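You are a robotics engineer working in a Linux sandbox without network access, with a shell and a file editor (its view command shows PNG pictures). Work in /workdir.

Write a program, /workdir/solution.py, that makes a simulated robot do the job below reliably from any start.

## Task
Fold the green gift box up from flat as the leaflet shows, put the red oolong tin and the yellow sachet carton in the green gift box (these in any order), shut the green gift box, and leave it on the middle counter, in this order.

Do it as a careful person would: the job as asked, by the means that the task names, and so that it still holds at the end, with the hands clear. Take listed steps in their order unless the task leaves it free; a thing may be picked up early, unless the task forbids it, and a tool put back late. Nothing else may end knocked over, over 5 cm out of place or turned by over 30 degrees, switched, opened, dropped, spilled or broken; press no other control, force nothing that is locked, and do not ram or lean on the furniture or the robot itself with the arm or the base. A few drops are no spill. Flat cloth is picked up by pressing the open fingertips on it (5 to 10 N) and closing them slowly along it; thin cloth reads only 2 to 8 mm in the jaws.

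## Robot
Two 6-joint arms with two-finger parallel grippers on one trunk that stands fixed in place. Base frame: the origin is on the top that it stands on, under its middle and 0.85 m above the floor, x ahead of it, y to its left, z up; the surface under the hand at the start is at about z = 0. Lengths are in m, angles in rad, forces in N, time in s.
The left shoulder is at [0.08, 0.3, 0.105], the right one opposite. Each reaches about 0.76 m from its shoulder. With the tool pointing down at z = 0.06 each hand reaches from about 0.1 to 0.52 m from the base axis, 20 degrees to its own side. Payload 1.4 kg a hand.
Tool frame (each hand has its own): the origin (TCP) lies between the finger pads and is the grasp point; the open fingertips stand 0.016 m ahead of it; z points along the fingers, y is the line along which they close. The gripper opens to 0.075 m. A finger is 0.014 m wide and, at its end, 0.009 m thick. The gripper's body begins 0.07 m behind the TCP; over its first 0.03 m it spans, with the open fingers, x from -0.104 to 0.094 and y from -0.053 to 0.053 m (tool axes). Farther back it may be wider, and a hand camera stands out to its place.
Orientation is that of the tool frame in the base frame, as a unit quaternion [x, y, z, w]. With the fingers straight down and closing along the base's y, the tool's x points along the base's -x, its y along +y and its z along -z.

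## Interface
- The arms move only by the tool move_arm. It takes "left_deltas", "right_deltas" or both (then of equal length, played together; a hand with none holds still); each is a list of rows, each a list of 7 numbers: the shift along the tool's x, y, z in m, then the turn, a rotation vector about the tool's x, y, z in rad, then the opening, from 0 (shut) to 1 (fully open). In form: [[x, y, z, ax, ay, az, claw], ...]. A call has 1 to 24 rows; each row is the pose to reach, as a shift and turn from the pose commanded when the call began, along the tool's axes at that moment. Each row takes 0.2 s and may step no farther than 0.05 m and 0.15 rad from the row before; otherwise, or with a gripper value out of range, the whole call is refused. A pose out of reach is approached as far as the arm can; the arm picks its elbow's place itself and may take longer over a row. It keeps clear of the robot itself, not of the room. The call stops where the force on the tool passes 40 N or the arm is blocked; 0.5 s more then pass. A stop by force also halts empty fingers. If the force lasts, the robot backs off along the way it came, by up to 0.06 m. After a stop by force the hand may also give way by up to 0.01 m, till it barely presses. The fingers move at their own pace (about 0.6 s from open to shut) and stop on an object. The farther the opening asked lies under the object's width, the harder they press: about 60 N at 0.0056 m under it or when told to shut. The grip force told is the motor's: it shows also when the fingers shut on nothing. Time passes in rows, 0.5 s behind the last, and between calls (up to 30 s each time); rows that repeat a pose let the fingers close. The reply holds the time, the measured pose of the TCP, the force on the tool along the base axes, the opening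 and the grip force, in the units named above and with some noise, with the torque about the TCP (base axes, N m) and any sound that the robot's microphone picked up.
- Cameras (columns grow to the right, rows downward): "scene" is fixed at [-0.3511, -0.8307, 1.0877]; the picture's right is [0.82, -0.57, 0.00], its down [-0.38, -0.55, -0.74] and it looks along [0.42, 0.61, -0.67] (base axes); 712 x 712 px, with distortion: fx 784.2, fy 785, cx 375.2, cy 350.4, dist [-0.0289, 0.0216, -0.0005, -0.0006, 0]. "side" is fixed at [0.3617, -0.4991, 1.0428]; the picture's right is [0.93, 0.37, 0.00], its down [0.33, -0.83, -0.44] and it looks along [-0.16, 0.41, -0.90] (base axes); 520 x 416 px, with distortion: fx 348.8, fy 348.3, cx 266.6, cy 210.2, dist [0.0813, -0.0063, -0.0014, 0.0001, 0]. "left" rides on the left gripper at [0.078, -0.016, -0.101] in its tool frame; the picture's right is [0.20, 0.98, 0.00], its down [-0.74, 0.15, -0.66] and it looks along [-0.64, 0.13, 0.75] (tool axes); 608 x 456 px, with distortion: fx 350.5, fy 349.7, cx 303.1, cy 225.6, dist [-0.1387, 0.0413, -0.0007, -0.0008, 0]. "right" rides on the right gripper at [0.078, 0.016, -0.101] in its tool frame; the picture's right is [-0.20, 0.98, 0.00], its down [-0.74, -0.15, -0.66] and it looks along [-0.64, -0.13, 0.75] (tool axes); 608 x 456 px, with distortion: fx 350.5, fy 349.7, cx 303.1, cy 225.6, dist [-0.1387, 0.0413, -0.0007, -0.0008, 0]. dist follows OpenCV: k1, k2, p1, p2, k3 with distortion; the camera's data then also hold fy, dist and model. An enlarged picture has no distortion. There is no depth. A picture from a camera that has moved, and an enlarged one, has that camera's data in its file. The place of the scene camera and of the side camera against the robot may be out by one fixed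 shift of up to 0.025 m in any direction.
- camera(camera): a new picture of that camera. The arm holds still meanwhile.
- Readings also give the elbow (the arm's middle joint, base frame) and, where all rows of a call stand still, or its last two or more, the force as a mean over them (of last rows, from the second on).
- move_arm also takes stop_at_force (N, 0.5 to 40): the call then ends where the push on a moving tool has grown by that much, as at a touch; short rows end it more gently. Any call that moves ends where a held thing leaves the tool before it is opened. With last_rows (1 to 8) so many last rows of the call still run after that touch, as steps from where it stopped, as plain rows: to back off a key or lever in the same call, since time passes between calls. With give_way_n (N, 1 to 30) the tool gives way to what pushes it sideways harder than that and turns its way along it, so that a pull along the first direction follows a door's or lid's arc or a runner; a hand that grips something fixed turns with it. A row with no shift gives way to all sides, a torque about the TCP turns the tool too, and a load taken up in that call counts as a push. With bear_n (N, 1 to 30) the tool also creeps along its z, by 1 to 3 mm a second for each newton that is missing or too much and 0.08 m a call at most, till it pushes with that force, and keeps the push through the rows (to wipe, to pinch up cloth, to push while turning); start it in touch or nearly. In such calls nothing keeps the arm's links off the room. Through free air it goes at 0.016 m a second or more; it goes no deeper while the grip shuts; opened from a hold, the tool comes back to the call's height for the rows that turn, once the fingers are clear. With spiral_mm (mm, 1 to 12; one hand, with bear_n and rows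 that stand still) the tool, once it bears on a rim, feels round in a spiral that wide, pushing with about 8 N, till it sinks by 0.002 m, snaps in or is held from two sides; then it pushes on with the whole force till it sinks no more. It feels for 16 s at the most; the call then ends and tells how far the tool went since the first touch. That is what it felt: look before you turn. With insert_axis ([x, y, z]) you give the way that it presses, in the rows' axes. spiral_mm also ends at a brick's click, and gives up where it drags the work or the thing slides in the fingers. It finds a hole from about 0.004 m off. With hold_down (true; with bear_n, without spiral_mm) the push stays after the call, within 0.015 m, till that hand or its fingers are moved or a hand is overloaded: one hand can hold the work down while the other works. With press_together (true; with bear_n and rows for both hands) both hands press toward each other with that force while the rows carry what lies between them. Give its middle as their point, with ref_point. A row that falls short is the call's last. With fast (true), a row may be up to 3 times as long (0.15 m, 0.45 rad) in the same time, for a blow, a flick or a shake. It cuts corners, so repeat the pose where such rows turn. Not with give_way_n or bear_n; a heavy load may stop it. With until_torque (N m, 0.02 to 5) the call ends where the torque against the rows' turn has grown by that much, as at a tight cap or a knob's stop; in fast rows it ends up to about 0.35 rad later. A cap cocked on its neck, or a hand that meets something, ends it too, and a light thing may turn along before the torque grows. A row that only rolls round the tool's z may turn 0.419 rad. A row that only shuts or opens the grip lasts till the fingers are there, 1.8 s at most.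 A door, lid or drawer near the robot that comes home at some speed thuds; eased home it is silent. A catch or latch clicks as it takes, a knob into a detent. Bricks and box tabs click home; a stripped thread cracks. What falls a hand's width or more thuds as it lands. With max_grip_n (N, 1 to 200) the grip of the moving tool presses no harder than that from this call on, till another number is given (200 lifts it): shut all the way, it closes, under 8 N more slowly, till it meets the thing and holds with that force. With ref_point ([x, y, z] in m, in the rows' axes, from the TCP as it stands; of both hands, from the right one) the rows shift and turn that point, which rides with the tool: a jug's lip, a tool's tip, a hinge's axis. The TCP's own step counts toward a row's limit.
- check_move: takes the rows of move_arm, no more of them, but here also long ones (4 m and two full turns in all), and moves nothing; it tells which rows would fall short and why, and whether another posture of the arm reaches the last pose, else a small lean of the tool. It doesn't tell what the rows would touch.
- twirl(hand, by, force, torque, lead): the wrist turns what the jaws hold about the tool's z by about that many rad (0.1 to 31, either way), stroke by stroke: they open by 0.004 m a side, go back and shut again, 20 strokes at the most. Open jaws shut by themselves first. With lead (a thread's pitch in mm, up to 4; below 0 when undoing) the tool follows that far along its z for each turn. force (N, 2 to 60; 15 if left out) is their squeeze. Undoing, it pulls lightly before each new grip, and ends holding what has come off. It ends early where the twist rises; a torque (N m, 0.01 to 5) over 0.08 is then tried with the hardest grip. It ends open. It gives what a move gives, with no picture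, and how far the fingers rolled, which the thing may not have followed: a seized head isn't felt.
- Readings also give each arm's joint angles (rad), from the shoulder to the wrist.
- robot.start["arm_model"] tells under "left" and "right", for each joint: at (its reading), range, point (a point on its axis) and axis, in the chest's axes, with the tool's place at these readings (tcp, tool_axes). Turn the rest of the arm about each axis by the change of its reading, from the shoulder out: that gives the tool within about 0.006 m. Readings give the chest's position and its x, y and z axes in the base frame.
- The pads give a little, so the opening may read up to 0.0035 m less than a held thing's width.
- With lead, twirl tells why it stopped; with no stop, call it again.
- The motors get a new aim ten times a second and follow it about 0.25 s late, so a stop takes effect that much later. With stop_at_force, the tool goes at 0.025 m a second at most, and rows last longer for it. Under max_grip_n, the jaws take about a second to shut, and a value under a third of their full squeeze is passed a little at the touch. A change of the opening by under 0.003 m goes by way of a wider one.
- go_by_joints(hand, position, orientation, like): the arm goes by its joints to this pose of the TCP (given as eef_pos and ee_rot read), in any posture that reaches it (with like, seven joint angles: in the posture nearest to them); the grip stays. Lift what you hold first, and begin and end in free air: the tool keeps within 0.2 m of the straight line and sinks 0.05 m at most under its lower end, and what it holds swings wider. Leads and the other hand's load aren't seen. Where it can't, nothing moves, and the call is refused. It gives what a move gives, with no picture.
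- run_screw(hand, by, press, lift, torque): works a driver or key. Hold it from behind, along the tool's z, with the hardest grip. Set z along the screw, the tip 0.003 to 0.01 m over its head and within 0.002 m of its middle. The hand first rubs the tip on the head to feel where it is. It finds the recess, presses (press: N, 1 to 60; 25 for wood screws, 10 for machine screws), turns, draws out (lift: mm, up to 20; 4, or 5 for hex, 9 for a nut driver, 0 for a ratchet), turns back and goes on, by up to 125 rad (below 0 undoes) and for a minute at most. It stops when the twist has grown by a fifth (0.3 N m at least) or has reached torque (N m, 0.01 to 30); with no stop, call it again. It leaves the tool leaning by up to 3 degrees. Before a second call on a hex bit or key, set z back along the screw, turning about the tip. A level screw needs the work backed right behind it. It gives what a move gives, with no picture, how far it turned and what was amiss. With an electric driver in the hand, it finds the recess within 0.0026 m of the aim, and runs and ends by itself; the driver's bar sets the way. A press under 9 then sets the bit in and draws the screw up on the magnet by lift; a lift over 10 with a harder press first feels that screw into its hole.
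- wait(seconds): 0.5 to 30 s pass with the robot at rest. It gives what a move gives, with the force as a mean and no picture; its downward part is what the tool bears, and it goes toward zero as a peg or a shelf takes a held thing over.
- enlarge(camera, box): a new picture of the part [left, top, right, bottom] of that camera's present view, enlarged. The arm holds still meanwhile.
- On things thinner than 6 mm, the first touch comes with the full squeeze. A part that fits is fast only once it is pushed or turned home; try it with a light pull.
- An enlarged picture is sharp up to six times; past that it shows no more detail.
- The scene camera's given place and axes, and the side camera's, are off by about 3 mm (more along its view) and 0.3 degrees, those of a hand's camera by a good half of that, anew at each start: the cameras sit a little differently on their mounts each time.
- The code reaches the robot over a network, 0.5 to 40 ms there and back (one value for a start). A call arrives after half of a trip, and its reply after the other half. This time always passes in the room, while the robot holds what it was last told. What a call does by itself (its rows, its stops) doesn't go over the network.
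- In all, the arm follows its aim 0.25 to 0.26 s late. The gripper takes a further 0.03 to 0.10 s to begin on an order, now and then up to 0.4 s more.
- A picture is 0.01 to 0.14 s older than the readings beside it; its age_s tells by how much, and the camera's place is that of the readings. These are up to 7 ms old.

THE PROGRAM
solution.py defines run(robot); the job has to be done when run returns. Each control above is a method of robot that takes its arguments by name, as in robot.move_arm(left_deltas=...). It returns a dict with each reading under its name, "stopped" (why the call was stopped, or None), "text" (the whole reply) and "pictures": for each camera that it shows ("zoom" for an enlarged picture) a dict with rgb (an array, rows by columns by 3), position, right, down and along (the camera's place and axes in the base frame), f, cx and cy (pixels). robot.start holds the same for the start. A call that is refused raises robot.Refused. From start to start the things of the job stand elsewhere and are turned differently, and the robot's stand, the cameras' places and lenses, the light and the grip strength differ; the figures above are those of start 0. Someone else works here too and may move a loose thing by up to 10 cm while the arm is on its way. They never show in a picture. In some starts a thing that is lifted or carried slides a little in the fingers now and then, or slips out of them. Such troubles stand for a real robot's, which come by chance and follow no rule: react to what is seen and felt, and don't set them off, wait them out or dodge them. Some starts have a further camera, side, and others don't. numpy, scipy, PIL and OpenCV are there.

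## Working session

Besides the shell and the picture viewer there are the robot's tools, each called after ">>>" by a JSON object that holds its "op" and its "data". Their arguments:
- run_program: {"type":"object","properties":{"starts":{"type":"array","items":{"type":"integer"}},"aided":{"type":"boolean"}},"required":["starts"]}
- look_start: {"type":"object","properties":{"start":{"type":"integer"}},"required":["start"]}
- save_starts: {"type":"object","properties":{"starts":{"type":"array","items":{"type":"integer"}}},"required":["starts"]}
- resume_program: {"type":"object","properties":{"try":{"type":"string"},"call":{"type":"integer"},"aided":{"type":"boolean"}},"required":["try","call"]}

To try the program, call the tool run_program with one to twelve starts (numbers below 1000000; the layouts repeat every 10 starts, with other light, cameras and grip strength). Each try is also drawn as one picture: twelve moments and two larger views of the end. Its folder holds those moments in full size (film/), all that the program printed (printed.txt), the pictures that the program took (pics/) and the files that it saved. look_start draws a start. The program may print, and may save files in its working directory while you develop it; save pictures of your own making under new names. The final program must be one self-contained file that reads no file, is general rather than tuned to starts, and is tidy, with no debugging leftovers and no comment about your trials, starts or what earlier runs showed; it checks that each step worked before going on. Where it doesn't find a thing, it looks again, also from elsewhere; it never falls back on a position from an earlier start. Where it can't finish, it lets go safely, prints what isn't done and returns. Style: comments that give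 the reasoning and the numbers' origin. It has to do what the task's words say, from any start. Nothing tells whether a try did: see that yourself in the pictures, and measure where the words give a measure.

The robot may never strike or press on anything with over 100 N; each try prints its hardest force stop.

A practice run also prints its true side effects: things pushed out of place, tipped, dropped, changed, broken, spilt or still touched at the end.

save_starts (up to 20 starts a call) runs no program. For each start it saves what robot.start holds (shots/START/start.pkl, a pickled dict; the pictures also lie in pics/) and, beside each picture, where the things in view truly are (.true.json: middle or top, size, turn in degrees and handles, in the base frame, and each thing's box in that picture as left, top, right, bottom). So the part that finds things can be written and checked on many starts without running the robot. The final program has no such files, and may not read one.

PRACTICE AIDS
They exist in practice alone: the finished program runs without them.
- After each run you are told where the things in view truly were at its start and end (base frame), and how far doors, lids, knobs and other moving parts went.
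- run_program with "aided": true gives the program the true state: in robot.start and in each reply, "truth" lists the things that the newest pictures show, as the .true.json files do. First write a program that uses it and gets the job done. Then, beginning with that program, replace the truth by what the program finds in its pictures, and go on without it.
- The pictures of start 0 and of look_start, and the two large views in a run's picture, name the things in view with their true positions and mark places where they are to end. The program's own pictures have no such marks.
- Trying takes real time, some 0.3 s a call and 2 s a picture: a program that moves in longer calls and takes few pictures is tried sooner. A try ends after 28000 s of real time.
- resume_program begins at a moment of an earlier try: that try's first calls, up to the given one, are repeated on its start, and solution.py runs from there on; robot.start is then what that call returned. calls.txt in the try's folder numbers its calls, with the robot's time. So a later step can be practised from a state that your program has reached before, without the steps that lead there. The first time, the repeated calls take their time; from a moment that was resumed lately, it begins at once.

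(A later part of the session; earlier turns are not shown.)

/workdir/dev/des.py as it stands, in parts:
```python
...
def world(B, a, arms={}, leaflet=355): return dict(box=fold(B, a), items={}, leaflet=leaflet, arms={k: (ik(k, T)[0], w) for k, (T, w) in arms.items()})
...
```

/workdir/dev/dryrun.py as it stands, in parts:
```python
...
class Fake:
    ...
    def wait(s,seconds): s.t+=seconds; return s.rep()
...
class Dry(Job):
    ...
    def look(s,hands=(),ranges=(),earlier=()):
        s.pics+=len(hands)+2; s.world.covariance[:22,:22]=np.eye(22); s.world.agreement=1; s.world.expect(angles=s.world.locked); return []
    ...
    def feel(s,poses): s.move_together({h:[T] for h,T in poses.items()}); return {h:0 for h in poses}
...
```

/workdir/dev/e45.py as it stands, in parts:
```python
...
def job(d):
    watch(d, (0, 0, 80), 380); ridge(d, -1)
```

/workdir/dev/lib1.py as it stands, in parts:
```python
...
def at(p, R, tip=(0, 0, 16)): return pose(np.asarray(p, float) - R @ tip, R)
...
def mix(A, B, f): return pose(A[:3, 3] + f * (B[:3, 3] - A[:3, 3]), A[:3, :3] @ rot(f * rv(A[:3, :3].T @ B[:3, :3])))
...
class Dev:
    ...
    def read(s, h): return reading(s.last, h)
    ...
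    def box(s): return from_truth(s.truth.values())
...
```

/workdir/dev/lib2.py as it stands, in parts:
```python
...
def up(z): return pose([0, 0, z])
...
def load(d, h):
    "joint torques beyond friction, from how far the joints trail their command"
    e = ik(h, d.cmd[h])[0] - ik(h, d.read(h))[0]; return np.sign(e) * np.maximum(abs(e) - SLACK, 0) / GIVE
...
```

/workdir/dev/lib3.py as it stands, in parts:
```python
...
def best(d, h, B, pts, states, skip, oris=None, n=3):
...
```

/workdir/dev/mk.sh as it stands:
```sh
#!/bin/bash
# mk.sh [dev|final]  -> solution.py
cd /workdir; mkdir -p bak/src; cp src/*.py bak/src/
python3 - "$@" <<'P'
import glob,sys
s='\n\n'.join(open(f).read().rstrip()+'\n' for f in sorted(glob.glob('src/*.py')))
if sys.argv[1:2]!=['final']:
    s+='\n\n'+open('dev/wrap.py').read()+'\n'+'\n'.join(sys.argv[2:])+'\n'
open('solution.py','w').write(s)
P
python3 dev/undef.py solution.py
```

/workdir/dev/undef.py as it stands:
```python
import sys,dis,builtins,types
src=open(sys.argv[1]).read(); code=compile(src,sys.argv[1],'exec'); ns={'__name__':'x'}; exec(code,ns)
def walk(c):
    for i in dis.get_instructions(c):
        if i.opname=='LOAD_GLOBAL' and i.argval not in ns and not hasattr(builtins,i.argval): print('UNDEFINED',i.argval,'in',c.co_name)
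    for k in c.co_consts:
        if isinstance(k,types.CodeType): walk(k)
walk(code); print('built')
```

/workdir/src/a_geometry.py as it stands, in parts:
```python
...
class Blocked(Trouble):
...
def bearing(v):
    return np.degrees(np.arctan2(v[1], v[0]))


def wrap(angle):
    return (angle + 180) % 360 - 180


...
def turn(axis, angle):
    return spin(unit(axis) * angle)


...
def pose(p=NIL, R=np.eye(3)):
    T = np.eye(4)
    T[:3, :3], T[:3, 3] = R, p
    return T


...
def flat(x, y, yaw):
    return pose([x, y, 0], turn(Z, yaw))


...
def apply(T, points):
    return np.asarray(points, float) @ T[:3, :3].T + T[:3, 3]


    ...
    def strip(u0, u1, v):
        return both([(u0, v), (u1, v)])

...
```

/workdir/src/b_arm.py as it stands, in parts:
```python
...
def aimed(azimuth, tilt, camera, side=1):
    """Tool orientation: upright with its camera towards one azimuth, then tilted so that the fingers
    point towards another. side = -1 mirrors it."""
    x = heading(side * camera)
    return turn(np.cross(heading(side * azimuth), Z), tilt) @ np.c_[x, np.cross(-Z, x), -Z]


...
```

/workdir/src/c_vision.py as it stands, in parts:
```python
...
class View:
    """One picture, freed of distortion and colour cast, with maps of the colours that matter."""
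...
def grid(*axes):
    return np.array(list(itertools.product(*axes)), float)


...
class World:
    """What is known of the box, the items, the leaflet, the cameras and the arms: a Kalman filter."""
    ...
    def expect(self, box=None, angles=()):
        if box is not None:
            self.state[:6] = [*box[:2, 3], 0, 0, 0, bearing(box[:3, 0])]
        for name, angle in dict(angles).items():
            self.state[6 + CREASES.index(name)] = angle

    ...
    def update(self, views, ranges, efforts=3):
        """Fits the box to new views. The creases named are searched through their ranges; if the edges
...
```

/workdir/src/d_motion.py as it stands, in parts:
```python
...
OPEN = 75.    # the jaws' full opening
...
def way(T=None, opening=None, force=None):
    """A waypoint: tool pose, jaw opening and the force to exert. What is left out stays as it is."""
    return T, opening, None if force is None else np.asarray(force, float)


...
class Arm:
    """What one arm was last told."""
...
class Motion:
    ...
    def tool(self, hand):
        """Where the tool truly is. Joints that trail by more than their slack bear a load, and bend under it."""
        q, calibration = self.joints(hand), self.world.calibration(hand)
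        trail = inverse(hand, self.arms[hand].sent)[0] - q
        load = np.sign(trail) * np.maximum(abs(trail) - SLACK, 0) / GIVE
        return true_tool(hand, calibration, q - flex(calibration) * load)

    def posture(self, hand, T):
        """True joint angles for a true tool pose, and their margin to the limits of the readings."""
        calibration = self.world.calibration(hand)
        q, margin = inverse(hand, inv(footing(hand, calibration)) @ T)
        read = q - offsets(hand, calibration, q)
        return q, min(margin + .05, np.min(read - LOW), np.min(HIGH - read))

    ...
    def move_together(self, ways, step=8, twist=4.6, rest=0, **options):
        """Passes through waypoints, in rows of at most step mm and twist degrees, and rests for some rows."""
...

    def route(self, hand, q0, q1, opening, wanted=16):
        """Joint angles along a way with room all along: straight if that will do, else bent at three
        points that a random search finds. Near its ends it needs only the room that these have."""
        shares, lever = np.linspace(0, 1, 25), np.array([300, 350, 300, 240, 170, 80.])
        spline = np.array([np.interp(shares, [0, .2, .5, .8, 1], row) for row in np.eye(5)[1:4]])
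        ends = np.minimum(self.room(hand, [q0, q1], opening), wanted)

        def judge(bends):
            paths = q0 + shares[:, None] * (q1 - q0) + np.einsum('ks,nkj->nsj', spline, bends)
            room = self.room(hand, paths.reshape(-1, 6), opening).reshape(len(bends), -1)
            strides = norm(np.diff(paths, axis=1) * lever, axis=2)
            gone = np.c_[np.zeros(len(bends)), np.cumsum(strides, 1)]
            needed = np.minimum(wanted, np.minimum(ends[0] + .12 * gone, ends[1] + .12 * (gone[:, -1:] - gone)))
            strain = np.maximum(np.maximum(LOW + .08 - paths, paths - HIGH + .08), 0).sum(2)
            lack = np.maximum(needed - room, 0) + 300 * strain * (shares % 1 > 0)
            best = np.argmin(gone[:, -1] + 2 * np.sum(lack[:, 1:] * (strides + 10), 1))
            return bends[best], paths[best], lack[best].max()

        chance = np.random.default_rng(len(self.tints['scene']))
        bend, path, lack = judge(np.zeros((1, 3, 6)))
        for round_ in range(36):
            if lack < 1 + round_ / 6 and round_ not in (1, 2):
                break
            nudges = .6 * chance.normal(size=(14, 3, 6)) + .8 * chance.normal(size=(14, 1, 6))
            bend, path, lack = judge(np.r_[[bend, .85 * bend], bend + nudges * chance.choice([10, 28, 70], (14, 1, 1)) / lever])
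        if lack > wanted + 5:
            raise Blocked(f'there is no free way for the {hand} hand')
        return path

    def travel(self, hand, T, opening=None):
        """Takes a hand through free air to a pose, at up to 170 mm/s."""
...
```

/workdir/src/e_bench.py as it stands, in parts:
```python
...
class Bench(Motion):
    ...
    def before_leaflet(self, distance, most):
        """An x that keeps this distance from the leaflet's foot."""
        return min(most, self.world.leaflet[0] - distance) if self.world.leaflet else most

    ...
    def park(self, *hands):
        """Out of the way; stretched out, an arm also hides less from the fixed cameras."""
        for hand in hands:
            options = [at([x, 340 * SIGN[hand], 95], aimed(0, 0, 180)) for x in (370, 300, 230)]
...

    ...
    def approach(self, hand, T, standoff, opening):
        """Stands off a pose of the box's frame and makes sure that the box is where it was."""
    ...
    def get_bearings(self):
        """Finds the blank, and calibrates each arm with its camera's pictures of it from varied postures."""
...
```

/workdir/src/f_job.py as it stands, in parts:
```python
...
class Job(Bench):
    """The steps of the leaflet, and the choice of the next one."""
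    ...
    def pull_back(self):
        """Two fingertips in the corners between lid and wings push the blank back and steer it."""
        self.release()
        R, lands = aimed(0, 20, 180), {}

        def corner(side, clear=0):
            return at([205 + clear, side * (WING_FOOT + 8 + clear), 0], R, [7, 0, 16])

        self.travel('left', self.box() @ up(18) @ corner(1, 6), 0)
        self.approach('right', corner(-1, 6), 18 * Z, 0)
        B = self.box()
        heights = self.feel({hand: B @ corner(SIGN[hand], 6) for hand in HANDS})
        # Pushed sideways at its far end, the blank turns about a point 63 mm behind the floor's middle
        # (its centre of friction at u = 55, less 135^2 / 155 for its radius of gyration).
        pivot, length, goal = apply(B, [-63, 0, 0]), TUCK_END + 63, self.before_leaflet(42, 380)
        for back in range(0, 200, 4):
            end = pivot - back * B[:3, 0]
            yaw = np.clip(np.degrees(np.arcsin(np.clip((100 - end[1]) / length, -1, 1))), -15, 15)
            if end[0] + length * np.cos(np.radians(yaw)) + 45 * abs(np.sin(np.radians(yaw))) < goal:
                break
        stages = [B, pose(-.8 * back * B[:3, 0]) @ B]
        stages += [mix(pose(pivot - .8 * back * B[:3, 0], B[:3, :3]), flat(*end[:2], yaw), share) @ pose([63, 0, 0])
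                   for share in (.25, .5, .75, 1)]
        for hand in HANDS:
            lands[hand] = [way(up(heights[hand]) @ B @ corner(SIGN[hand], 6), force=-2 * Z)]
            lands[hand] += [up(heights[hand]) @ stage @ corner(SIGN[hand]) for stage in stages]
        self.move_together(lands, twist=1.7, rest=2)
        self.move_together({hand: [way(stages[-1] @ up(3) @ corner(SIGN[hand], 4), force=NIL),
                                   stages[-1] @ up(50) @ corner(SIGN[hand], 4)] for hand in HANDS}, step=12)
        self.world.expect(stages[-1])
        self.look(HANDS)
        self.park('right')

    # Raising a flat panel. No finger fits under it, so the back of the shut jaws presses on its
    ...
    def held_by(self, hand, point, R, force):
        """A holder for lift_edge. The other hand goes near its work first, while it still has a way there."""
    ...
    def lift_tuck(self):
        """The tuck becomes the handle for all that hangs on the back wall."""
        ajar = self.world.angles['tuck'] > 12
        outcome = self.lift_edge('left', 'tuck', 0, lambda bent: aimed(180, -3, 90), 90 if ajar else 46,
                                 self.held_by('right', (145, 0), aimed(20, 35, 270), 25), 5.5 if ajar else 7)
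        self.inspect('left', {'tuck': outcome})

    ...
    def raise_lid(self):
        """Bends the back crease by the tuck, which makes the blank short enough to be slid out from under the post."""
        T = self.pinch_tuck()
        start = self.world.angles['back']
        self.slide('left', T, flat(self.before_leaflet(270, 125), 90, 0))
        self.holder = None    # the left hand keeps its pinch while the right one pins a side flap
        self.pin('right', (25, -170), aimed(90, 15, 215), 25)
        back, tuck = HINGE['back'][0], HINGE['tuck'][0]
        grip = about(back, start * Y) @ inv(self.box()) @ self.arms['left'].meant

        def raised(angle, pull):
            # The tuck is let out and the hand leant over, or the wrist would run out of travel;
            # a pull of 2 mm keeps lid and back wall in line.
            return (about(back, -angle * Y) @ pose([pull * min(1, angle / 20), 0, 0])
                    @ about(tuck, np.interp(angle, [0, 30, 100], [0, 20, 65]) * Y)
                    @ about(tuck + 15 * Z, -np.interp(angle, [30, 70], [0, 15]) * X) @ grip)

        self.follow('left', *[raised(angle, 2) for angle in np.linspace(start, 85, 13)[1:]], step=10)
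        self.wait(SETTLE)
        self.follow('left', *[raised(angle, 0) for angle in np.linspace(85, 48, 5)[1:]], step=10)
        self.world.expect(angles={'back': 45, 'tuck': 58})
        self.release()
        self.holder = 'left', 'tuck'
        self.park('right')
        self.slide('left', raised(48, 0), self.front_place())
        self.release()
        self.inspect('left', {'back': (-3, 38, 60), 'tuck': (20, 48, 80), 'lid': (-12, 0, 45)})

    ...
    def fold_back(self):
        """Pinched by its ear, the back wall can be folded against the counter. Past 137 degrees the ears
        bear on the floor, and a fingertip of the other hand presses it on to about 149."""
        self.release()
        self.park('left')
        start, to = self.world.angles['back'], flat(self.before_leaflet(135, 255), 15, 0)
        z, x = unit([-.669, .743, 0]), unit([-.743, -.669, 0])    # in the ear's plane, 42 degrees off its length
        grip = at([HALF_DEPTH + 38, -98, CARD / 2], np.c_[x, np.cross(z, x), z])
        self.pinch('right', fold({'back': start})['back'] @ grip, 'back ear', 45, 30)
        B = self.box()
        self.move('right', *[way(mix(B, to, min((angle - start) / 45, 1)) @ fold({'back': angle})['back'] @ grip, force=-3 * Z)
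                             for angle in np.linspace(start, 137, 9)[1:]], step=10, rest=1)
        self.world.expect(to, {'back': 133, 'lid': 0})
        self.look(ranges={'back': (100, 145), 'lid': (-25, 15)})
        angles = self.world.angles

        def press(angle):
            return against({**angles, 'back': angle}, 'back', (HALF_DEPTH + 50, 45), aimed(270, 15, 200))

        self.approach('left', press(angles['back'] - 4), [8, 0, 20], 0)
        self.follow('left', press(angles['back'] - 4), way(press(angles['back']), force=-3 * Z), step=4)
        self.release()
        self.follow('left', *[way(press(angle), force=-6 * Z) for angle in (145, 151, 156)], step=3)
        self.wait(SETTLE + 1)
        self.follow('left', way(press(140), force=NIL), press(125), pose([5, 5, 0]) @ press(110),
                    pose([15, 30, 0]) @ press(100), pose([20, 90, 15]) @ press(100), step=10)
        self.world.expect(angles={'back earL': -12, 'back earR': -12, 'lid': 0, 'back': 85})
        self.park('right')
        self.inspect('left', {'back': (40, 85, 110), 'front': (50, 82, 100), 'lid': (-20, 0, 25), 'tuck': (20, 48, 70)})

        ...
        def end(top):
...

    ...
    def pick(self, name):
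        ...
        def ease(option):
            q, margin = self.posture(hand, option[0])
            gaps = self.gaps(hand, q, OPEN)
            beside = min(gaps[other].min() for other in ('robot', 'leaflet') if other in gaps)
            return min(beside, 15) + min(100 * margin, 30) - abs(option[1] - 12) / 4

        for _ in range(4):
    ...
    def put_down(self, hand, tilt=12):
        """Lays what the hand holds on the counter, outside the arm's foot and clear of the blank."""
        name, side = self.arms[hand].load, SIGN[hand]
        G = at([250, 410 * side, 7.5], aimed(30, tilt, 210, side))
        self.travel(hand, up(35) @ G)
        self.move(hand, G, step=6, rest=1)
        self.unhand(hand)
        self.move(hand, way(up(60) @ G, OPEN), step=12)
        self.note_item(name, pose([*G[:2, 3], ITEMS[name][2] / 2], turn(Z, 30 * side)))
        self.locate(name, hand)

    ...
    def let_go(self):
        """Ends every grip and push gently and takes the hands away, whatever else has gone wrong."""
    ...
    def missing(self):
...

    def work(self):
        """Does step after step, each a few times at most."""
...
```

```bash
cd /workdir; python3 - <<'E'
def sub(f,*pairs):
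    s=open(f).read()
    for a,b in zip(pairs[::2],pairs[1::2]):
        assert s.count(a)==1,(f,a,s.count(a)); s=s.replace(a,b)
    open(f,'w').write(s)
open('/workdir/dev/sub.py','w').write('''def sub(f,*pairs):
    f='/workdir/'+f; s=open(f).read()
    for a,b in zip(pairs[::2],pairs[1::2]):
        assert s.count(a)==1,(f,a,s.count(a)); s=s.replace(a,b)
    open(f,'w').write(s)
''')
sub('src/d_motion.py','''    def route(self''','''    def ease(self, hand, T, opening):
        """What a working pose has to spare, up to 15 mm: from the robot, the leaflet and the joints' limits."""
        q, margin = self.posture(hand, T)
        gaps = self.gaps(hand, q, opening)
        return min(15, 80 * margin, *[gaps[name].min() for name in ('robot', 'leaflet') if name in gaps])

    def route(self''')
sub('src/f_job.py',
'''        R, lands = aimed(0, 20, 180), {}

        def corner(side, clear=0):
            return at([205 + clear, side * (WING_FOOT + 8 + clear), 0], R, [7, 0, 16])

        self.travel('left', self.box() @ up(18) @ corner(1, 6), 0)
        self.approach('right', corner(-1, 6), 18 * Z, 0)
        B = self.box()
        heights = self.feel({hand: B @ corner(SIGN[hand], 6) for hand in HANDS})
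        # Pushed sideways at its far end, the blank turns about a point 63 mm behind the floor's middle
        # (its centre of friction at u = 55, less 135^2 / 155 for its radius of gyration).
        pivot, length, goal = apply(B, [-63, 0, 0]), TUCK_END + 63, self.before_leaflet(42, 380)
''','''
        def corner(side, tilt, clear=0):
            return at([205 + clear, side * (WING_FOOT + 8 + clear), 0], aimed(0, tilt, 180), [7, 0, 16])

        def leaning(hand, stages):    # back from the leaflet, but not into the arm's own foot
            return max((20, 14, 26, 8, 2), key=lambda tilt: min(self.ease(hand, B @ corner(SIGN[hand], tilt), 0) for B in stages))

        stages = self.way_back()
        tilts = {hand: leaning(hand, [stages[0], stages[-1]]) for hand in HANDS}
        beside = {hand: corner(SIGN[hand], tilts[hand], 6) for hand in HANDS}
        self.travel('left', self.box() @ up(18) @ beside['left'], 0)
        self.approach('right', beside['right'], 18 * Z, 0)
        stages = self.way_back()
        levels = {hand: up(z) for hand, z in self.feel({hand: stages[0] @ beside[hand] for hand in HANDS}).items()}
        self.move_together({hand: [way(levels[hand] @ stages[0] @ beside[hand], force=-2 * Z),
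                                   *[levels[hand] @ B @ corner(SIGN[hand], tilts[hand]) for B in stages]] for hand in HANDS},
                           twist=1.7, rest=2)
        self.move_together({hand: [way(stages[-1] @ up(3) @ beside[hand], force=NIL), stages[-1] @ up(50) @ beside[hand]]
                            for hand in HANDS}, step=12)
        self.world.expect(stages[-1])
        self.look(HANDS)
        self.park('right')

    def way_back(self):
        """Poses of the blank on its way from where it lies to where its tuck is free."""
        # Pushed sideways at its far end, the blank turns about a point 63 mm behind the floor's middle
        # (its centre of friction at u = 55, less 135^2 / 155 for its radius of gyration).
        B = self.box()
        pivot, length, goal = apply(B, [-63, 0, 0]), TUCK_END + 63, self.before_leaflet(42, 380)
''',
'''        stages = [B, pose(-.8 * back * B[:3, 0]) @ B]
        stages += [mix(pose(pivot - .8 * back * B[:3, 0], B[:3, :3]), flat(*end[:2], yaw), share) @ pose([63, 0, 0])
                   for share in (.25, .5, .75, 1)]
        for hand in HANDS:
            lands[hand] = [way(up(heights[hand]) @ B @ corner(SIGN[hand], 6), force=-2 * Z)]
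            lands[hand] += [up(heights[hand]) @ stage @ corner(SIGN[hand]) for stage in stages]
        self.move_together(lands, twist=1.7, rest=2)
        self.move_together({hand: [way(stages[-1] @ up(3) @ corner(SIGN[hand], 4), force=NIL),
                                   stages[-1] @ up(50) @ corner(SIGN[hand], 4)] for hand in HANDS}, step=12)
        self.world.expect(stages[-1])
        self.look(HANDS)
        self.park('right')
''','''        return [B] + [mix(pose(pivot - .8 * back * B[:3, 0], B[:3, :3]), flat(*end[:2], yaw), share) @ pose([63, 0, 0])
                      for share in np.linspace(0, 1, 5)]
''',
"self.held_by('right', (145, 0), aimed(20, 35, 270), 25)","self.held_by('right', (160, -35), aimed(20, 35, 290), 25)",
"(25, -170), aimed(90, 15, 215), 25)","(25, -170), aimed(90, 20, 180), 25)",
"flat(self.before_leaflet(135, 255), 15, 0)","flat(self.before_leaflet(135, 255), 50, -18)",
'''            q, margin = self.posture(hand, option[0])
            gaps = self.gaps(hand, q, OPEN)
            beside = min(gaps[other].min() for other in ('robot', 'leaflet') if other in gaps)
            return min(beside, 15) + min(100 * margin, 30) - abs(option[1] - 12) / 4
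''','''            return self.ease(hand, option[0], OPEN) - abs(option[1] - 12) / 4
''',
'''        G = at([250, 410 * side, 7.5], aimed(30, tilt, 210, side))
''','''        G = max((at([x, y * side, 7.5], aimed(yaw, tilt, 180 + yaw, side)) for y, x, yaw in grid((400, 440), (260, 300), (30, 0, 60))),
                key=lambda G: self.ease(hand, G, OPEN))
''',
"turn(Z, 30 * side)))","turn(Z, bearing(G[:3, 0]))))")
E
python3 dev/dryrun.py 8 9 | grep -E "set_aside|pull_back|lift_tuck|raise_lid|lift_front|TROUBLE|fold_back" | cut -c1-200
cat > dev/wrap.py <<'E'
# ======================================================================= DEV WRAPPER (not in the final program)
import glob as _glob, json as _json, pickle as _pickle, time as _time, traceback as _tb, os as _os, sys as _sys
np.set_printoptions(precision=1, suppress=True, linewidth=220)
TRUE = {'front wall': 'front', 'back wall': 'back', 'lid': 'lid', 'tuck flap': 'tuck'}
for _s, _k in (('left', 'L'), ('right', 'R')):
    TRUE.update({_s + ' ' + a: b + _k for a, b in (('front ear', 'front ear'), ('back ear', 'back ear'), ('lid wing', 'wing'), ('outer wall', 'outer'), ('wall top', 'top'), ('inner wall', 'inner'))})
CHEAT = False; STOP_AT = None; MAX_TROUBLES = 4; MAX_TIME = 1900; PROBE = False
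class Halt(Exception): pass
def short(n): return n.replace('front ear', 'fe').replace('back ear', 'be').replace('outer', 'o').replace('inner', 'i').replace('wing', 'w').replace('top', 't').replace('front', 'F').replace('back', 'B')
class Spy:
    def __init__(s, robot):
        s.r = robot; s.start = robot.start; s.Refused = robot.Refused; s.n = 0; s.truth = {}; s.fresh = {}; s.t = robot.start.get('time_s', 0)
        s.f = open('log.txt', 'w'); s.take(robot.start)
    def log(s, *a): print('%4d %6.1f' % (s.n, s.t), *a, file=s.f, flush=True)
    def take(s, r):
        for t in r.get('truth') or []: s.truth[t['name']] = t; s.fresh[t['name']] = s.n
        s.t = r.get('time_s', s.t)
    def __getattr__(s, tool):
        def f(**k):
            who = '<'.join(x.name for x in _tb.extract_stack(limit=12)[::-1] if x.name not in ('f', 'call', 'send', 'move_together', 'move', 'follow', '<listcomp>', 'work', 'run', 'step', '<module>', 'wrapped'))[:60]
            s.n += 1
            try: r = getattr(s.r, tool)(**k)
            except s.Refused as e: s.log(tool, who, 'REFUSED', e); raise
            s.take(r)
            if tool in ('camera', 'enlarge'):
                for p in r['pictures'].values(): p['call'] = s.n
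                return r
            hs = [h for h in HANDS if h + '_deltas' in k] or ([k['hand']] if 'hand' in k else [])
            extra = [l for l in r['text'].split('\n') if not re.match(r'(left_|right_|time_s|chest|done|truth)', l) and l.strip()]
            s.log(tool[:4], who, *['%s%d F%s w%.1f g%.0f' % (h[0], len(k.get(h + '_deltas', ())), np.round(r[h + '_wrist_force']).astype(int), r[h + '_gripper_width'] * 1e3, r[h + '_finger_force']) for h in hs], ' | '.join(extra)[:230])
            return r
        return f
    def state(s):
        b = s.truth.get('green gift box')
        return (None if b is None else np.array([b['centre'][0] * 1e3, b['centre'][1] * 1e3, wrap(b['yaw'] + 90), b['tilt']])), {v: s.truth['green gift box ' + k]['now'] for k, v in TRUE.items() if 'green gift box ' + k in s.truth}
_view_init = View.__init__
def _init(self, picture, source, tint, robot_balls, mount=None):
    _view_init(self, picture, source, tint, robot_balls, mount)
    self.raw = dict(picture={k: v for k, v in picture.items() if k != 'rgb'}, jpg=cv2.imencode('.png', picture['rgb'][..., ::-1], [cv2.IMWRITE_PNG_COMPRESSION, 1])[1], source=source, tint=tint, robot_balls=robot_balls, mount=mount)
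View.__init__ = _init
SPY = None
def _record(name):
    inner = getattr(World, name)
    def wrapped(self, views, *a, **k):
        before = _pickle.dumps(self.__dict__); c0 = _time.process_time()
        out = inner(self, views, *a, **k); cpu = _time.process_time() - c0
        vs = views if isinstance(views, list) else [views]; tb, ta = SPY.state()
        with open('looks.pkl', 'ab') as f: _pickle.dump(dict(n=SPY.n, name=name, before=before, after=self.__dict__, views=[v.raw for v in vs], a=a, k=k, truth=dict(SPY.truth), fresh=dict(SPY.fresh), out=out), f)
        if name in ('update', 'find_blank', 'calibrate'):
            e = self.angles; txt = '%s[%s] fit %.2f n%d box %s' % (name[:6].upper(), ''.join(v.source[:2] for v in vs), self.agreement, self.found, self.state[[0, 1, 5]])
            if tb is not None: txt += ' err %s' % (self.state[[0, 1, 5]] - tb[:3]) + (' TILT%d' % tb[3] if tb[3] else '')
            txt += ' ' + ' '.join('%s %.0f%s' % (short(n), e[n], '' if abs(e[n] - ta.get(n, e[n])) < 3 else '(%.0f%s)' % (ta[n], '!' * int(abs(e[n] - ta[n]) > 8))) for n in CREASES if abs(e[n]) > 3 or abs(ta.get(n, 0)) > 3)
            SPY.log(txt, 'cpu%.1f' % cpu)
            if CHEAT and name == 'update' and tb is not None:
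                self.expect(flat(*tb[:3]), ta); self.covariance[:22], self.covariance[:, :22] = 0, 0; self.covariance[:22, :22] = np.eye(22); self.agreement = 1
        elif name == 'find_item':
            t = SPY.truth.get({'tin': 'red oolong tin', 'carton': 'yellow sachet carton'}[a[0]])
            SPY.log('ITEM', a[0], ''.join(v.source[:2] for v in vs), None if out is None else (out[:3, 3], round(bearing(out[:3, 0]) % 180)), t and ('true', np.array(t['centre']) * 1e3, t['yaw'] % 180, t['tilt']))
        else: SPY.log('LEAFLET', self.leaflet, [(t['centre'][0] * 1e3 - 96.5, t['centre'][1] * 1e3) for n, t in SPY.truth.items() if 'leaflet' in n])
        return out
    setattr(World, name, wrapped)
for _n in ('update', 'find_blank', 'calibrate', 'find_item', 'find_leaflet'): _record(_n)
class DevJob(Job):
    troubles = 0; hist = ()
    def checkpoint(s):
        s.wait(.5); r = s.reply
        d = {k: v for k, v in s.__dict__.items() if k not in ('robot', 'reply', 'wide', 'world', 'arms')}
        _pickle.dump(dict(job=d, world=s.world.__dict__, arms={h: a.__dict__ for h, a in s.arms.items()}, wide={k: v.raw for k, v in s.wide.items()}, n=SPY.n, truth=SPY.truth), open('ck_%d.pkl' % SPY.n, 'wb'))
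        with open('ck.txt', 'a') as f: print(SPY.n, r['time_s'], *r['left_eef_pos'], *r['right_eef_pos'], file=f)
    def next_step(s):
        step = Job.next_step(s)
        label = step and ' '.join([step[0].__name__, *map(str, step[1:])])
        if SPY.start.get('truth') is not None or STOP_AT: s.checkpoint()
        else:
            s.wait = lambda seconds: None; s.wait2 = s.__dict__.pop('wait'); del s.wait2
            if 'time_s' in s.reply: s.checkpoint()
        SPY.log('======', label, 'cpu %.0f' % _time.process_time()); s.hist += ('%s@%d' % (label and short(label).replace(' ', ''), SPY.n),)
        if SPY.t > MAX_TIME or STOP_AT and label and re.match(STOP_AT, label): raise Halt(label)
        return step
    def recover(s):
        SPY.log('TROUBLE', _sys.exc_info()[1], '>'.join('%s:%d' % (x.name, x.lineno) for x in _tb.extract_tb(_sys.exc_info()[2])[1:]))
        s.troubles += 1; s.hist += ('!',)
        if s.troubles > MAX_TROUBLES: raise Halt('too many troubles')
        Job.recover(s)
def unraw(raw):
    return View({**raw['picture'], 'rgb': np.ascontiguousarray(cv2.imdecode(raw['jpg'], 1)[..., ::-1])}, raw['source'], raw['tint'], raw['robot_balls'], raw['mount'])
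def restore(spy):
    r = spy.start; key = np.r_[r['time_s'] / 300, r['left_eef_pos'], r['right_eef_pos']]; best = []
    for f in _glob.glob('/workdir/runs/*/ck.txt'):
        for row in np.loadtxt(f, ndmin=2): best.append((round(norm(np.r_[row[1] / 300, row[2:]] - key), 4), f, int(row[0])))
    miss, f, n = min(best); print('resumed', f[14:-7], n, 'miss', miss)
    c = _pickle.load(open(f[:-4] + '_%d.pkl' % n, 'rb')); j = DevJob.__new__(DevJob); j.__dict__.update(c['job']); j.robot, j.reply = spy, r
    j.world = World(); j.world.__dict__.update(c['world']); j.arms = {h: Arm(None, None) for h in HANDS}
    for h in HANDS: j.arms[h].__dict__.update(c['arms'][h])
    j.wide = {k: unraw(v) for k, v in c['wide'].items()}; spy.n = c['n']; spy.truth = {**c['truth'], **spy.truth}; j.troubles = 0; j.hist = ()
    for k, v in Bench_defaults().items(): j.__dict__.setdefault(k, v)
    return j
def Bench_defaults(): return {}
def first(job): pass
def run(robot):
    global SPY
    SPY = Spy(robot); job = None
    try:
        if robot.start['time_s'] > 0: job = restore(SPY); first(job)
        else: job = DevJob(SPY); job.get_bearings()
        job.work()
    except Trouble as e:
        print('Giving up:', e); SPY.log('GIVEUP', e, '>'.join('%s:%d' % (x.name, x.lineno) for x in _tb.extract_tb(e.__traceback__))); job.let_go()
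    except Halt as e: print('halt', e)
    except Exception as e: print('CRASH', repr(e), [(f.name, f.lineno) for f in _tb.extract_tb(e.__traceback__)][-5:]); SPY.log(_tb.format_exc())
    SPY.log('END', job and job.missing()); print(len(job.hist), 'steps; last', *job.hist[-3:], 'missing', len(job.missing()), 'cpu %.0f' % _time.process_time())
E
python3 - <<'E'
exec(open('/workdir/dev/sub.py').read())
sub('dev/wrap.py',"""        if SPY.start.get('truth') is not None or STOP_AT: s.checkpoint()
        else:
            s.wait = lambda seconds: None; s.wait2 = s.__dict__.pop('wait'); del s.wait2
            if 'time_s' in s.reply: s.checkpoint()
""","        s.checkpoint()\n")
E
dev/mk.sh dev "STOP_AT='lift_front'"
```

```text
8 set_aside carton | 22s 10c 0p cpu0.5 [64, 150, 10] Wr:carton=-5 
8 pull_back | 24s 9c 7p cpu1.8 [41, 128, -6] Wl:robot=3 
8 fold_back | 58s 19c 11p cpu3.6 [220, 50, -18] Tl:box=-11 Tl:leaflet=-15 Tr:box=2 Tr:robot=-3 Wl:leaflet=-37 Wr:robot=-11 Wr:tuck=-7 Wr:wingR=-6 
9 set_aside tin | 17s 10c 0p cpu0.4 [133, 69, -12] Wl:tin=-5 
9 set_aside carton | 16s 10c 0p cpu0.4 [133, 69, -12] Wr:carton=-5 Wr:leaflet=5 
9 pull_back | 25s 9c 7p cpu2.2 [95, 92, 2] Tr:other_arm=7 Wr:other_arm=7 
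9 fold_back | 54s 19c 11p cpu3.1 [255, 50, -18] Tl:box=7 Tl:leaflet=-14 Wl:leaflet=-22 Wr:robot=3 Wr:tuck=-8 Wr:wingR=-6 
built
```

```bash
cd /workdir; sed -i 's/flat(self.before_leaflet(135, 255), 50, -18)/flat(self.before_leaflet(135, 255), 50, 0)/' src/f_job.py; python3 dev/dryrun.py 8 9 | grep -E "TROUBLE|fold_back" | cut -c1-200; dev/mk.sh dev "STOP_AT='lift_front'"
```

```text
8 fold_back | 58s 18c 11p cpu3.2 [220, 50, 0] Jr:j3=2 Tr:box=5 Tr:robot=-12 Wr:lid=-4 Wr:robot=-27 Wr:tuck=-15 Wr:wingR=-8 
9 fold_back | 55s 18c 11p cpu2.6 [255, 50, 0] Tr:robot=-5 Wr:lid=-4 Wr:robot=-20 Wr:tuck=-15 Wr:wingR=-8 
built
```

>>> {"op": "run_program", "data": {"starts": [9,0], "aided": true}}

```text
start 9: the program ran to its end; ended at 292 s after 164 calls; force stops 0; side effects: none; picture: runs/083_start9/film.png
truly, at the start (base frame, m): green gift box middle [0.133, 0.069, 0.002], turned -102.0 degrees; red oolong tin middle [0.289, 0.321, 0.009], turned 114.0 degrees; green gift box inside top [0.137, 0.068, 0.003], turned -102.0 degrees; yellow sachet carton middle [0.372, -0.156, 0.009], turned 23.0 degrees; middle counter top [0.23, 0.02, 0.0], turned -90.0 degrees; gift box leaflet middle [0.504, 0.117, 0.133], turned -90.0 degrees; green gift box left lid wing middle [0.311, 0.128, 0.002], turned to 0.0 degrees (shut 90.0, open 0.0); green gift box left back ear middle [0.233, 0.153, 0.002], turned to 0.0 degrees (shut 90.0, open 0.0); green gift box left inner wall middle [0.17, 0.246, 0.002], turned to -0.0 degrees (shut 90.0, open 0.0); green gift box left wall top middle [0.163, 0.213, 0.002], turned to -0.0 degrees (shut 90.0, open 0.0); green gift box left outer wall middle [0.156, 0.18, 0.002], turned to -0.0 degrees (shut 90.0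, open 0.0); green gift box right lid wing middle [0.273, -0.057, 0.002], turned to 0.0 degrees (shut 90.0, open 0.0); green gift box tuck flap middle [0.367, 0.02, 0.002], turned to -0.0 degrees (shut 90.0, open 0.0); green gift box lid middle [0.292, 0.035, 0.002], turned to -0.0 degrees (shut 90.0, open 0.0); green gift box back wall middle [0.213, 0.052, 0.002], turned to -0.0 degrees (shut 90.0, open 0.0); green gift box right back ear middle [0.191, -0.048, 0.002], turned to 0.0 degrees (shut 90.0, open 0.0)
truly, at the end (base frame, m): green gift box middle [0.103, 0.065, 0.002], turned -95.0 degrees; red oolong tin middle [0.253, 0.402, 0.009], turned -179.0 degrees; green gift box inside top [0.107, 0.065, 0.003], turned -95.0 degrees; yellow sachet carton middle [0.253, -0.4, 0.009], turned 0.0 degrees; middle counter top [0.23, 0.02, 0.0], turned -90.0 degrees; green gift box right lid wing middle [0.256, -0.044, 0.002], turned to 0.0 degrees (shut 90.0, open 0.0); green gift box left lid wing middle [0.274, 0.144, 0.002], turned to -0.0 degrees (shut 90.0, open 0.0); green gift box tuck flap middle [0.341, 0.042, 0.002], turned to 0.2 degrees (shut 90.0, open 0.0); green gift box lid middle [0.265, 0.05, 0.002], turned to -0.0 degrees (shut 90.0, open 0.0); green gift box right back ear middle [0.173, -0.044, 0.002], turned to 0.0 degrees (shut 90.0, open 0.0); green gift box left back ear middle [0.193, 0.16, 0.002], turned to 0.0 degrees (shut 90.0, open 0.0); green gift box back wall middle [0.185, 0.057, 0.002], turned to 0.0 degrees (shut 90.0, open 0.0); gift box leaflet middle [0.504, 0.117, 0.133], turned -90.0 degrees; green gift box right outer wall middle [0.092, -0.048, 0.002], turned to -0.0 degrees (shut 90.0, open 0.0); green gift box left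 outer wall middle [0.114, 0.179, 0.002], turned to 0.0 degrees (shut 90.0, open 0.0); green gift box right wall top middle [0.089, -0.082, 0.002], turned to 0.0 degrees (shut 90.0, open 0.0)
truly, parts that move: green gift box left lid wing turns from 90 (shut) to 0 (open) degrees: 0 at the start, -0.1 to 0 on the way, -0 at the end; green gift box left back ear turns from 90 (shut) to 0 (open) degrees: 0 at the start, 0 to 0 on the way, 0 at the end; green gift box left inner wall turns from 90 (shut) to 0 (open) degrees: -0 at the start, -0 to -0 on the way, 0 at the end; green gift box left wall top turns from 90 (shut) to 0 (open) degrees: -0 at the start, -0 to -0 on the way, 0 at the end; green gift box left outer wall turns from 90 (shut) to 0 (open) degrees: -0 at the start, -0 to -0 on the way, 0 at the end; green gift box right lid wing turns from 90 (shut) to 0 (open) degrees: 0 at the start, 0 to 0 on the way, 0 at the end; green gift box tuck flap turns from 90 (shut) to 0 (open) degrees: -0 at the start, -0 to 0.2 on the way, 0.2 at the end; green gift box lid turns from 90 (shut) to 0 (open) degrees: -0 at the start, -0.1 to -0 on the way, -0 at the end
pull_back: right hand out of reach, approached as far as the arm can: row 1 (row 1: the arm would meet the other arm; short by 0.003 m and 0.017 rad)
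pull_back: left hand out of reach, approached as far as the arm can: row 2 (row 2: the arm would meet the other arm; short by 0.005 m and 0.0 rad)
pull_back: right hand out of reach, approached as far as the arm can: row 13 (row 13: the arm would meet the other arm; short by 0.004 m and 0.017 rad)
pull_back: left hand out of reach, approached as far as the arm can: row 2 (row 2: the arm would meet the other arm; short by 0.005 m and 0.0 rad)
pull_back: right hand out of reach, approached as far as the arm can: row 12 (row 12: the arm would meet the other arm; short by 0.005 m and 0.017 rad)
halt too many troubles
12 steps; last ! pull_B@162 ! missing 4 cpu 41

start 0: the program ran to its end; ended at 274 s after 140 calls; force stops 0; side effects: none; picture: runs/083_start0/film.png
truly, at the start (base frame, m): green gift box middle [0.097, 0.134, 0.002], turned -96.0 degrees; red oolong tin middle [0.303, 0.415, 0.009], turned 27.0 degrees; green gift box inside top [0.101, 0.134, 0.003], turned -96.0 degrees; yellow sachet carton middle [0.279, -0.076, 0.009], turned -88.0 degrees; middle counter top [0.23, 0.12, 0.0], turned -90.0 degrees; gift box leaflet middle [0.501, 0.184, 0.133], turned -90.0 degrees; green gift box left lid wing middle [0.268, 0.211, 0.002], turned to 0.0 degrees (shut 90.0, open 0.0); green gift box tuck flap middle [0.335, 0.11, 0.002], turned to -0.0 degrees (shut 90.0, open 0.0); green gift box left back ear middle [0.187, 0.228, 0.002], turned to 0.0 degrees (shut 90.0, open 0.0); green gift box lid middle [0.258, 0.118, 0.002], turned to -0.0 degrees (shut 90.0, open 0.0); green gift box back wall middle [0.179, 0.126, 0.002], turned to -0.0 degrees (shut 90.0, open 0.0); green gift box left inner wall middle [0.115,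 0.314, 0.002], turned to -0.0 degrees (shut 90.0, open 0.0); green gift box left wall top middle [0.112, 0.281, 0.002], turned to -0.0 degrees (shut 90.0, open 0.0); green gift box left outer wall middle [0.108, 0.247, 0.002], turned to -0.0 degrees (shut 90.0, open 0.0); green gift box right lid wing middle [0.249, 0.024, 0.002], turned to 0.0 degrees (shut 90.0, open 0.0); white cutlery holder middle [0.444, -0.588, 0.317], turned -88.0 degrees
truly, at the end (base frame, m): green gift box middle [0.207, 0.035, 0.002], turned -116.0 degrees; red oolong tin middle [0.303, 0.415, 0.009], turned 27.0 degrees; green gift box inside top [0.211, 0.033, 0.003], turned -116.0 degrees; yellow sachet carton middle [0.256, -0.407, 0.009], turned -180.0 degrees; middle counter top [0.23, 0.12, 0.0], turned -90.0 degrees; green gift box tuck flap middle [0.365, -0.043, 0.13], turned to 51.1 degrees (shut 90.0, open 0.0); green gift box lid middle [0.331, -0.026, 0.071], turned to 0.9 degrees (shut 90.0, open 0.0); green gift box left lid wing middle [0.372, 0.058, 0.071], turned to 0.2 degrees (shut 90.0, open 0.0); green gift box right lid wing middle [0.289, -0.111, 0.072], turned to 0.3 degrees (shut 90.0, open 0.0); green gift box back wall middle [0.275, 0.001, 0.021], turned to 38.6 degrees (shut 90.0, open 0.0); green gift box left back ear middle [0.319, 0.094, 0.02], turned to 0.0 degrees (shut 90.0, open 0.0); green gift box right back ear middle [0.228, -0.09, 0.02], turned to 0.3 degrees (shut 90.0, open 0.0); green gift box left outer wall middle [0.258, 0.137, 0.002], turned to 0.3 degrees (shut 90.0, open 0.0); green gift box right outer wall middle [0.157, -0.068, 0.002], turned to 0.5 degrees (shut 90.0, open 0.0); green gift box left wall top middle [0.273, 0.167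, 0.002], turned to 0.3 degrees (shut 90.0, open 0.0); green gift box right wall top middle [0.142, -0.098, 0.002], turned to -0.1 degrees (shut 90.0, open 0.0)
truly, parts that move: green gift box left lid wing turns from 90 (shut) to 0 (open) degrees: 0 at the start, 0 to 0.2 on the way, 0.2 at the end; green gift box tuck flap turns from 90 (shut) to 0 (open) degrees: -0 at the start, -0 to 91.1 on the way, 51.1 at the end; green gift box left back ear turns from 90 (shut) to 0 (open) degrees: 0 at the start, 0 to 0 on the way, 0 at the end; green gift box lid turns from 90 (shut) to 0 (open) degrees: -0 at the start, -0 to 11.5 on the way, 0.9 at the end; green gift box back wall turns from 90 (shut) to 0 (open) degrees: -0 at the start, -0.1 to 77 on the way, 38.6 at the end; green gift box left inner wall turns from 90 (shut) to 0 (open) degrees: -0 at the start, -0 to -0 on the way, -0 at the end; green gift box left wall top turns from 90 (shut) to 0 (open) degrees: -0 at the start, -0 to 0.3 on the way, 0.3 at the end; green gift box left outer wall turns from 90 (shut) to 0 (open) degrees: -0 at the start, -0 to 0.8 on the way, 0.3 at the end
lift_tuck: right hand out of reach, approached as far as the arm can: row 4 (row 4: the arm would meet the other arm; short by 0.006 m and 0.035 rad)
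halt lift_front
7 steps; last lift_tuck@95 raise_lid@109 lift_F@140 missing 4 cpu 33
```

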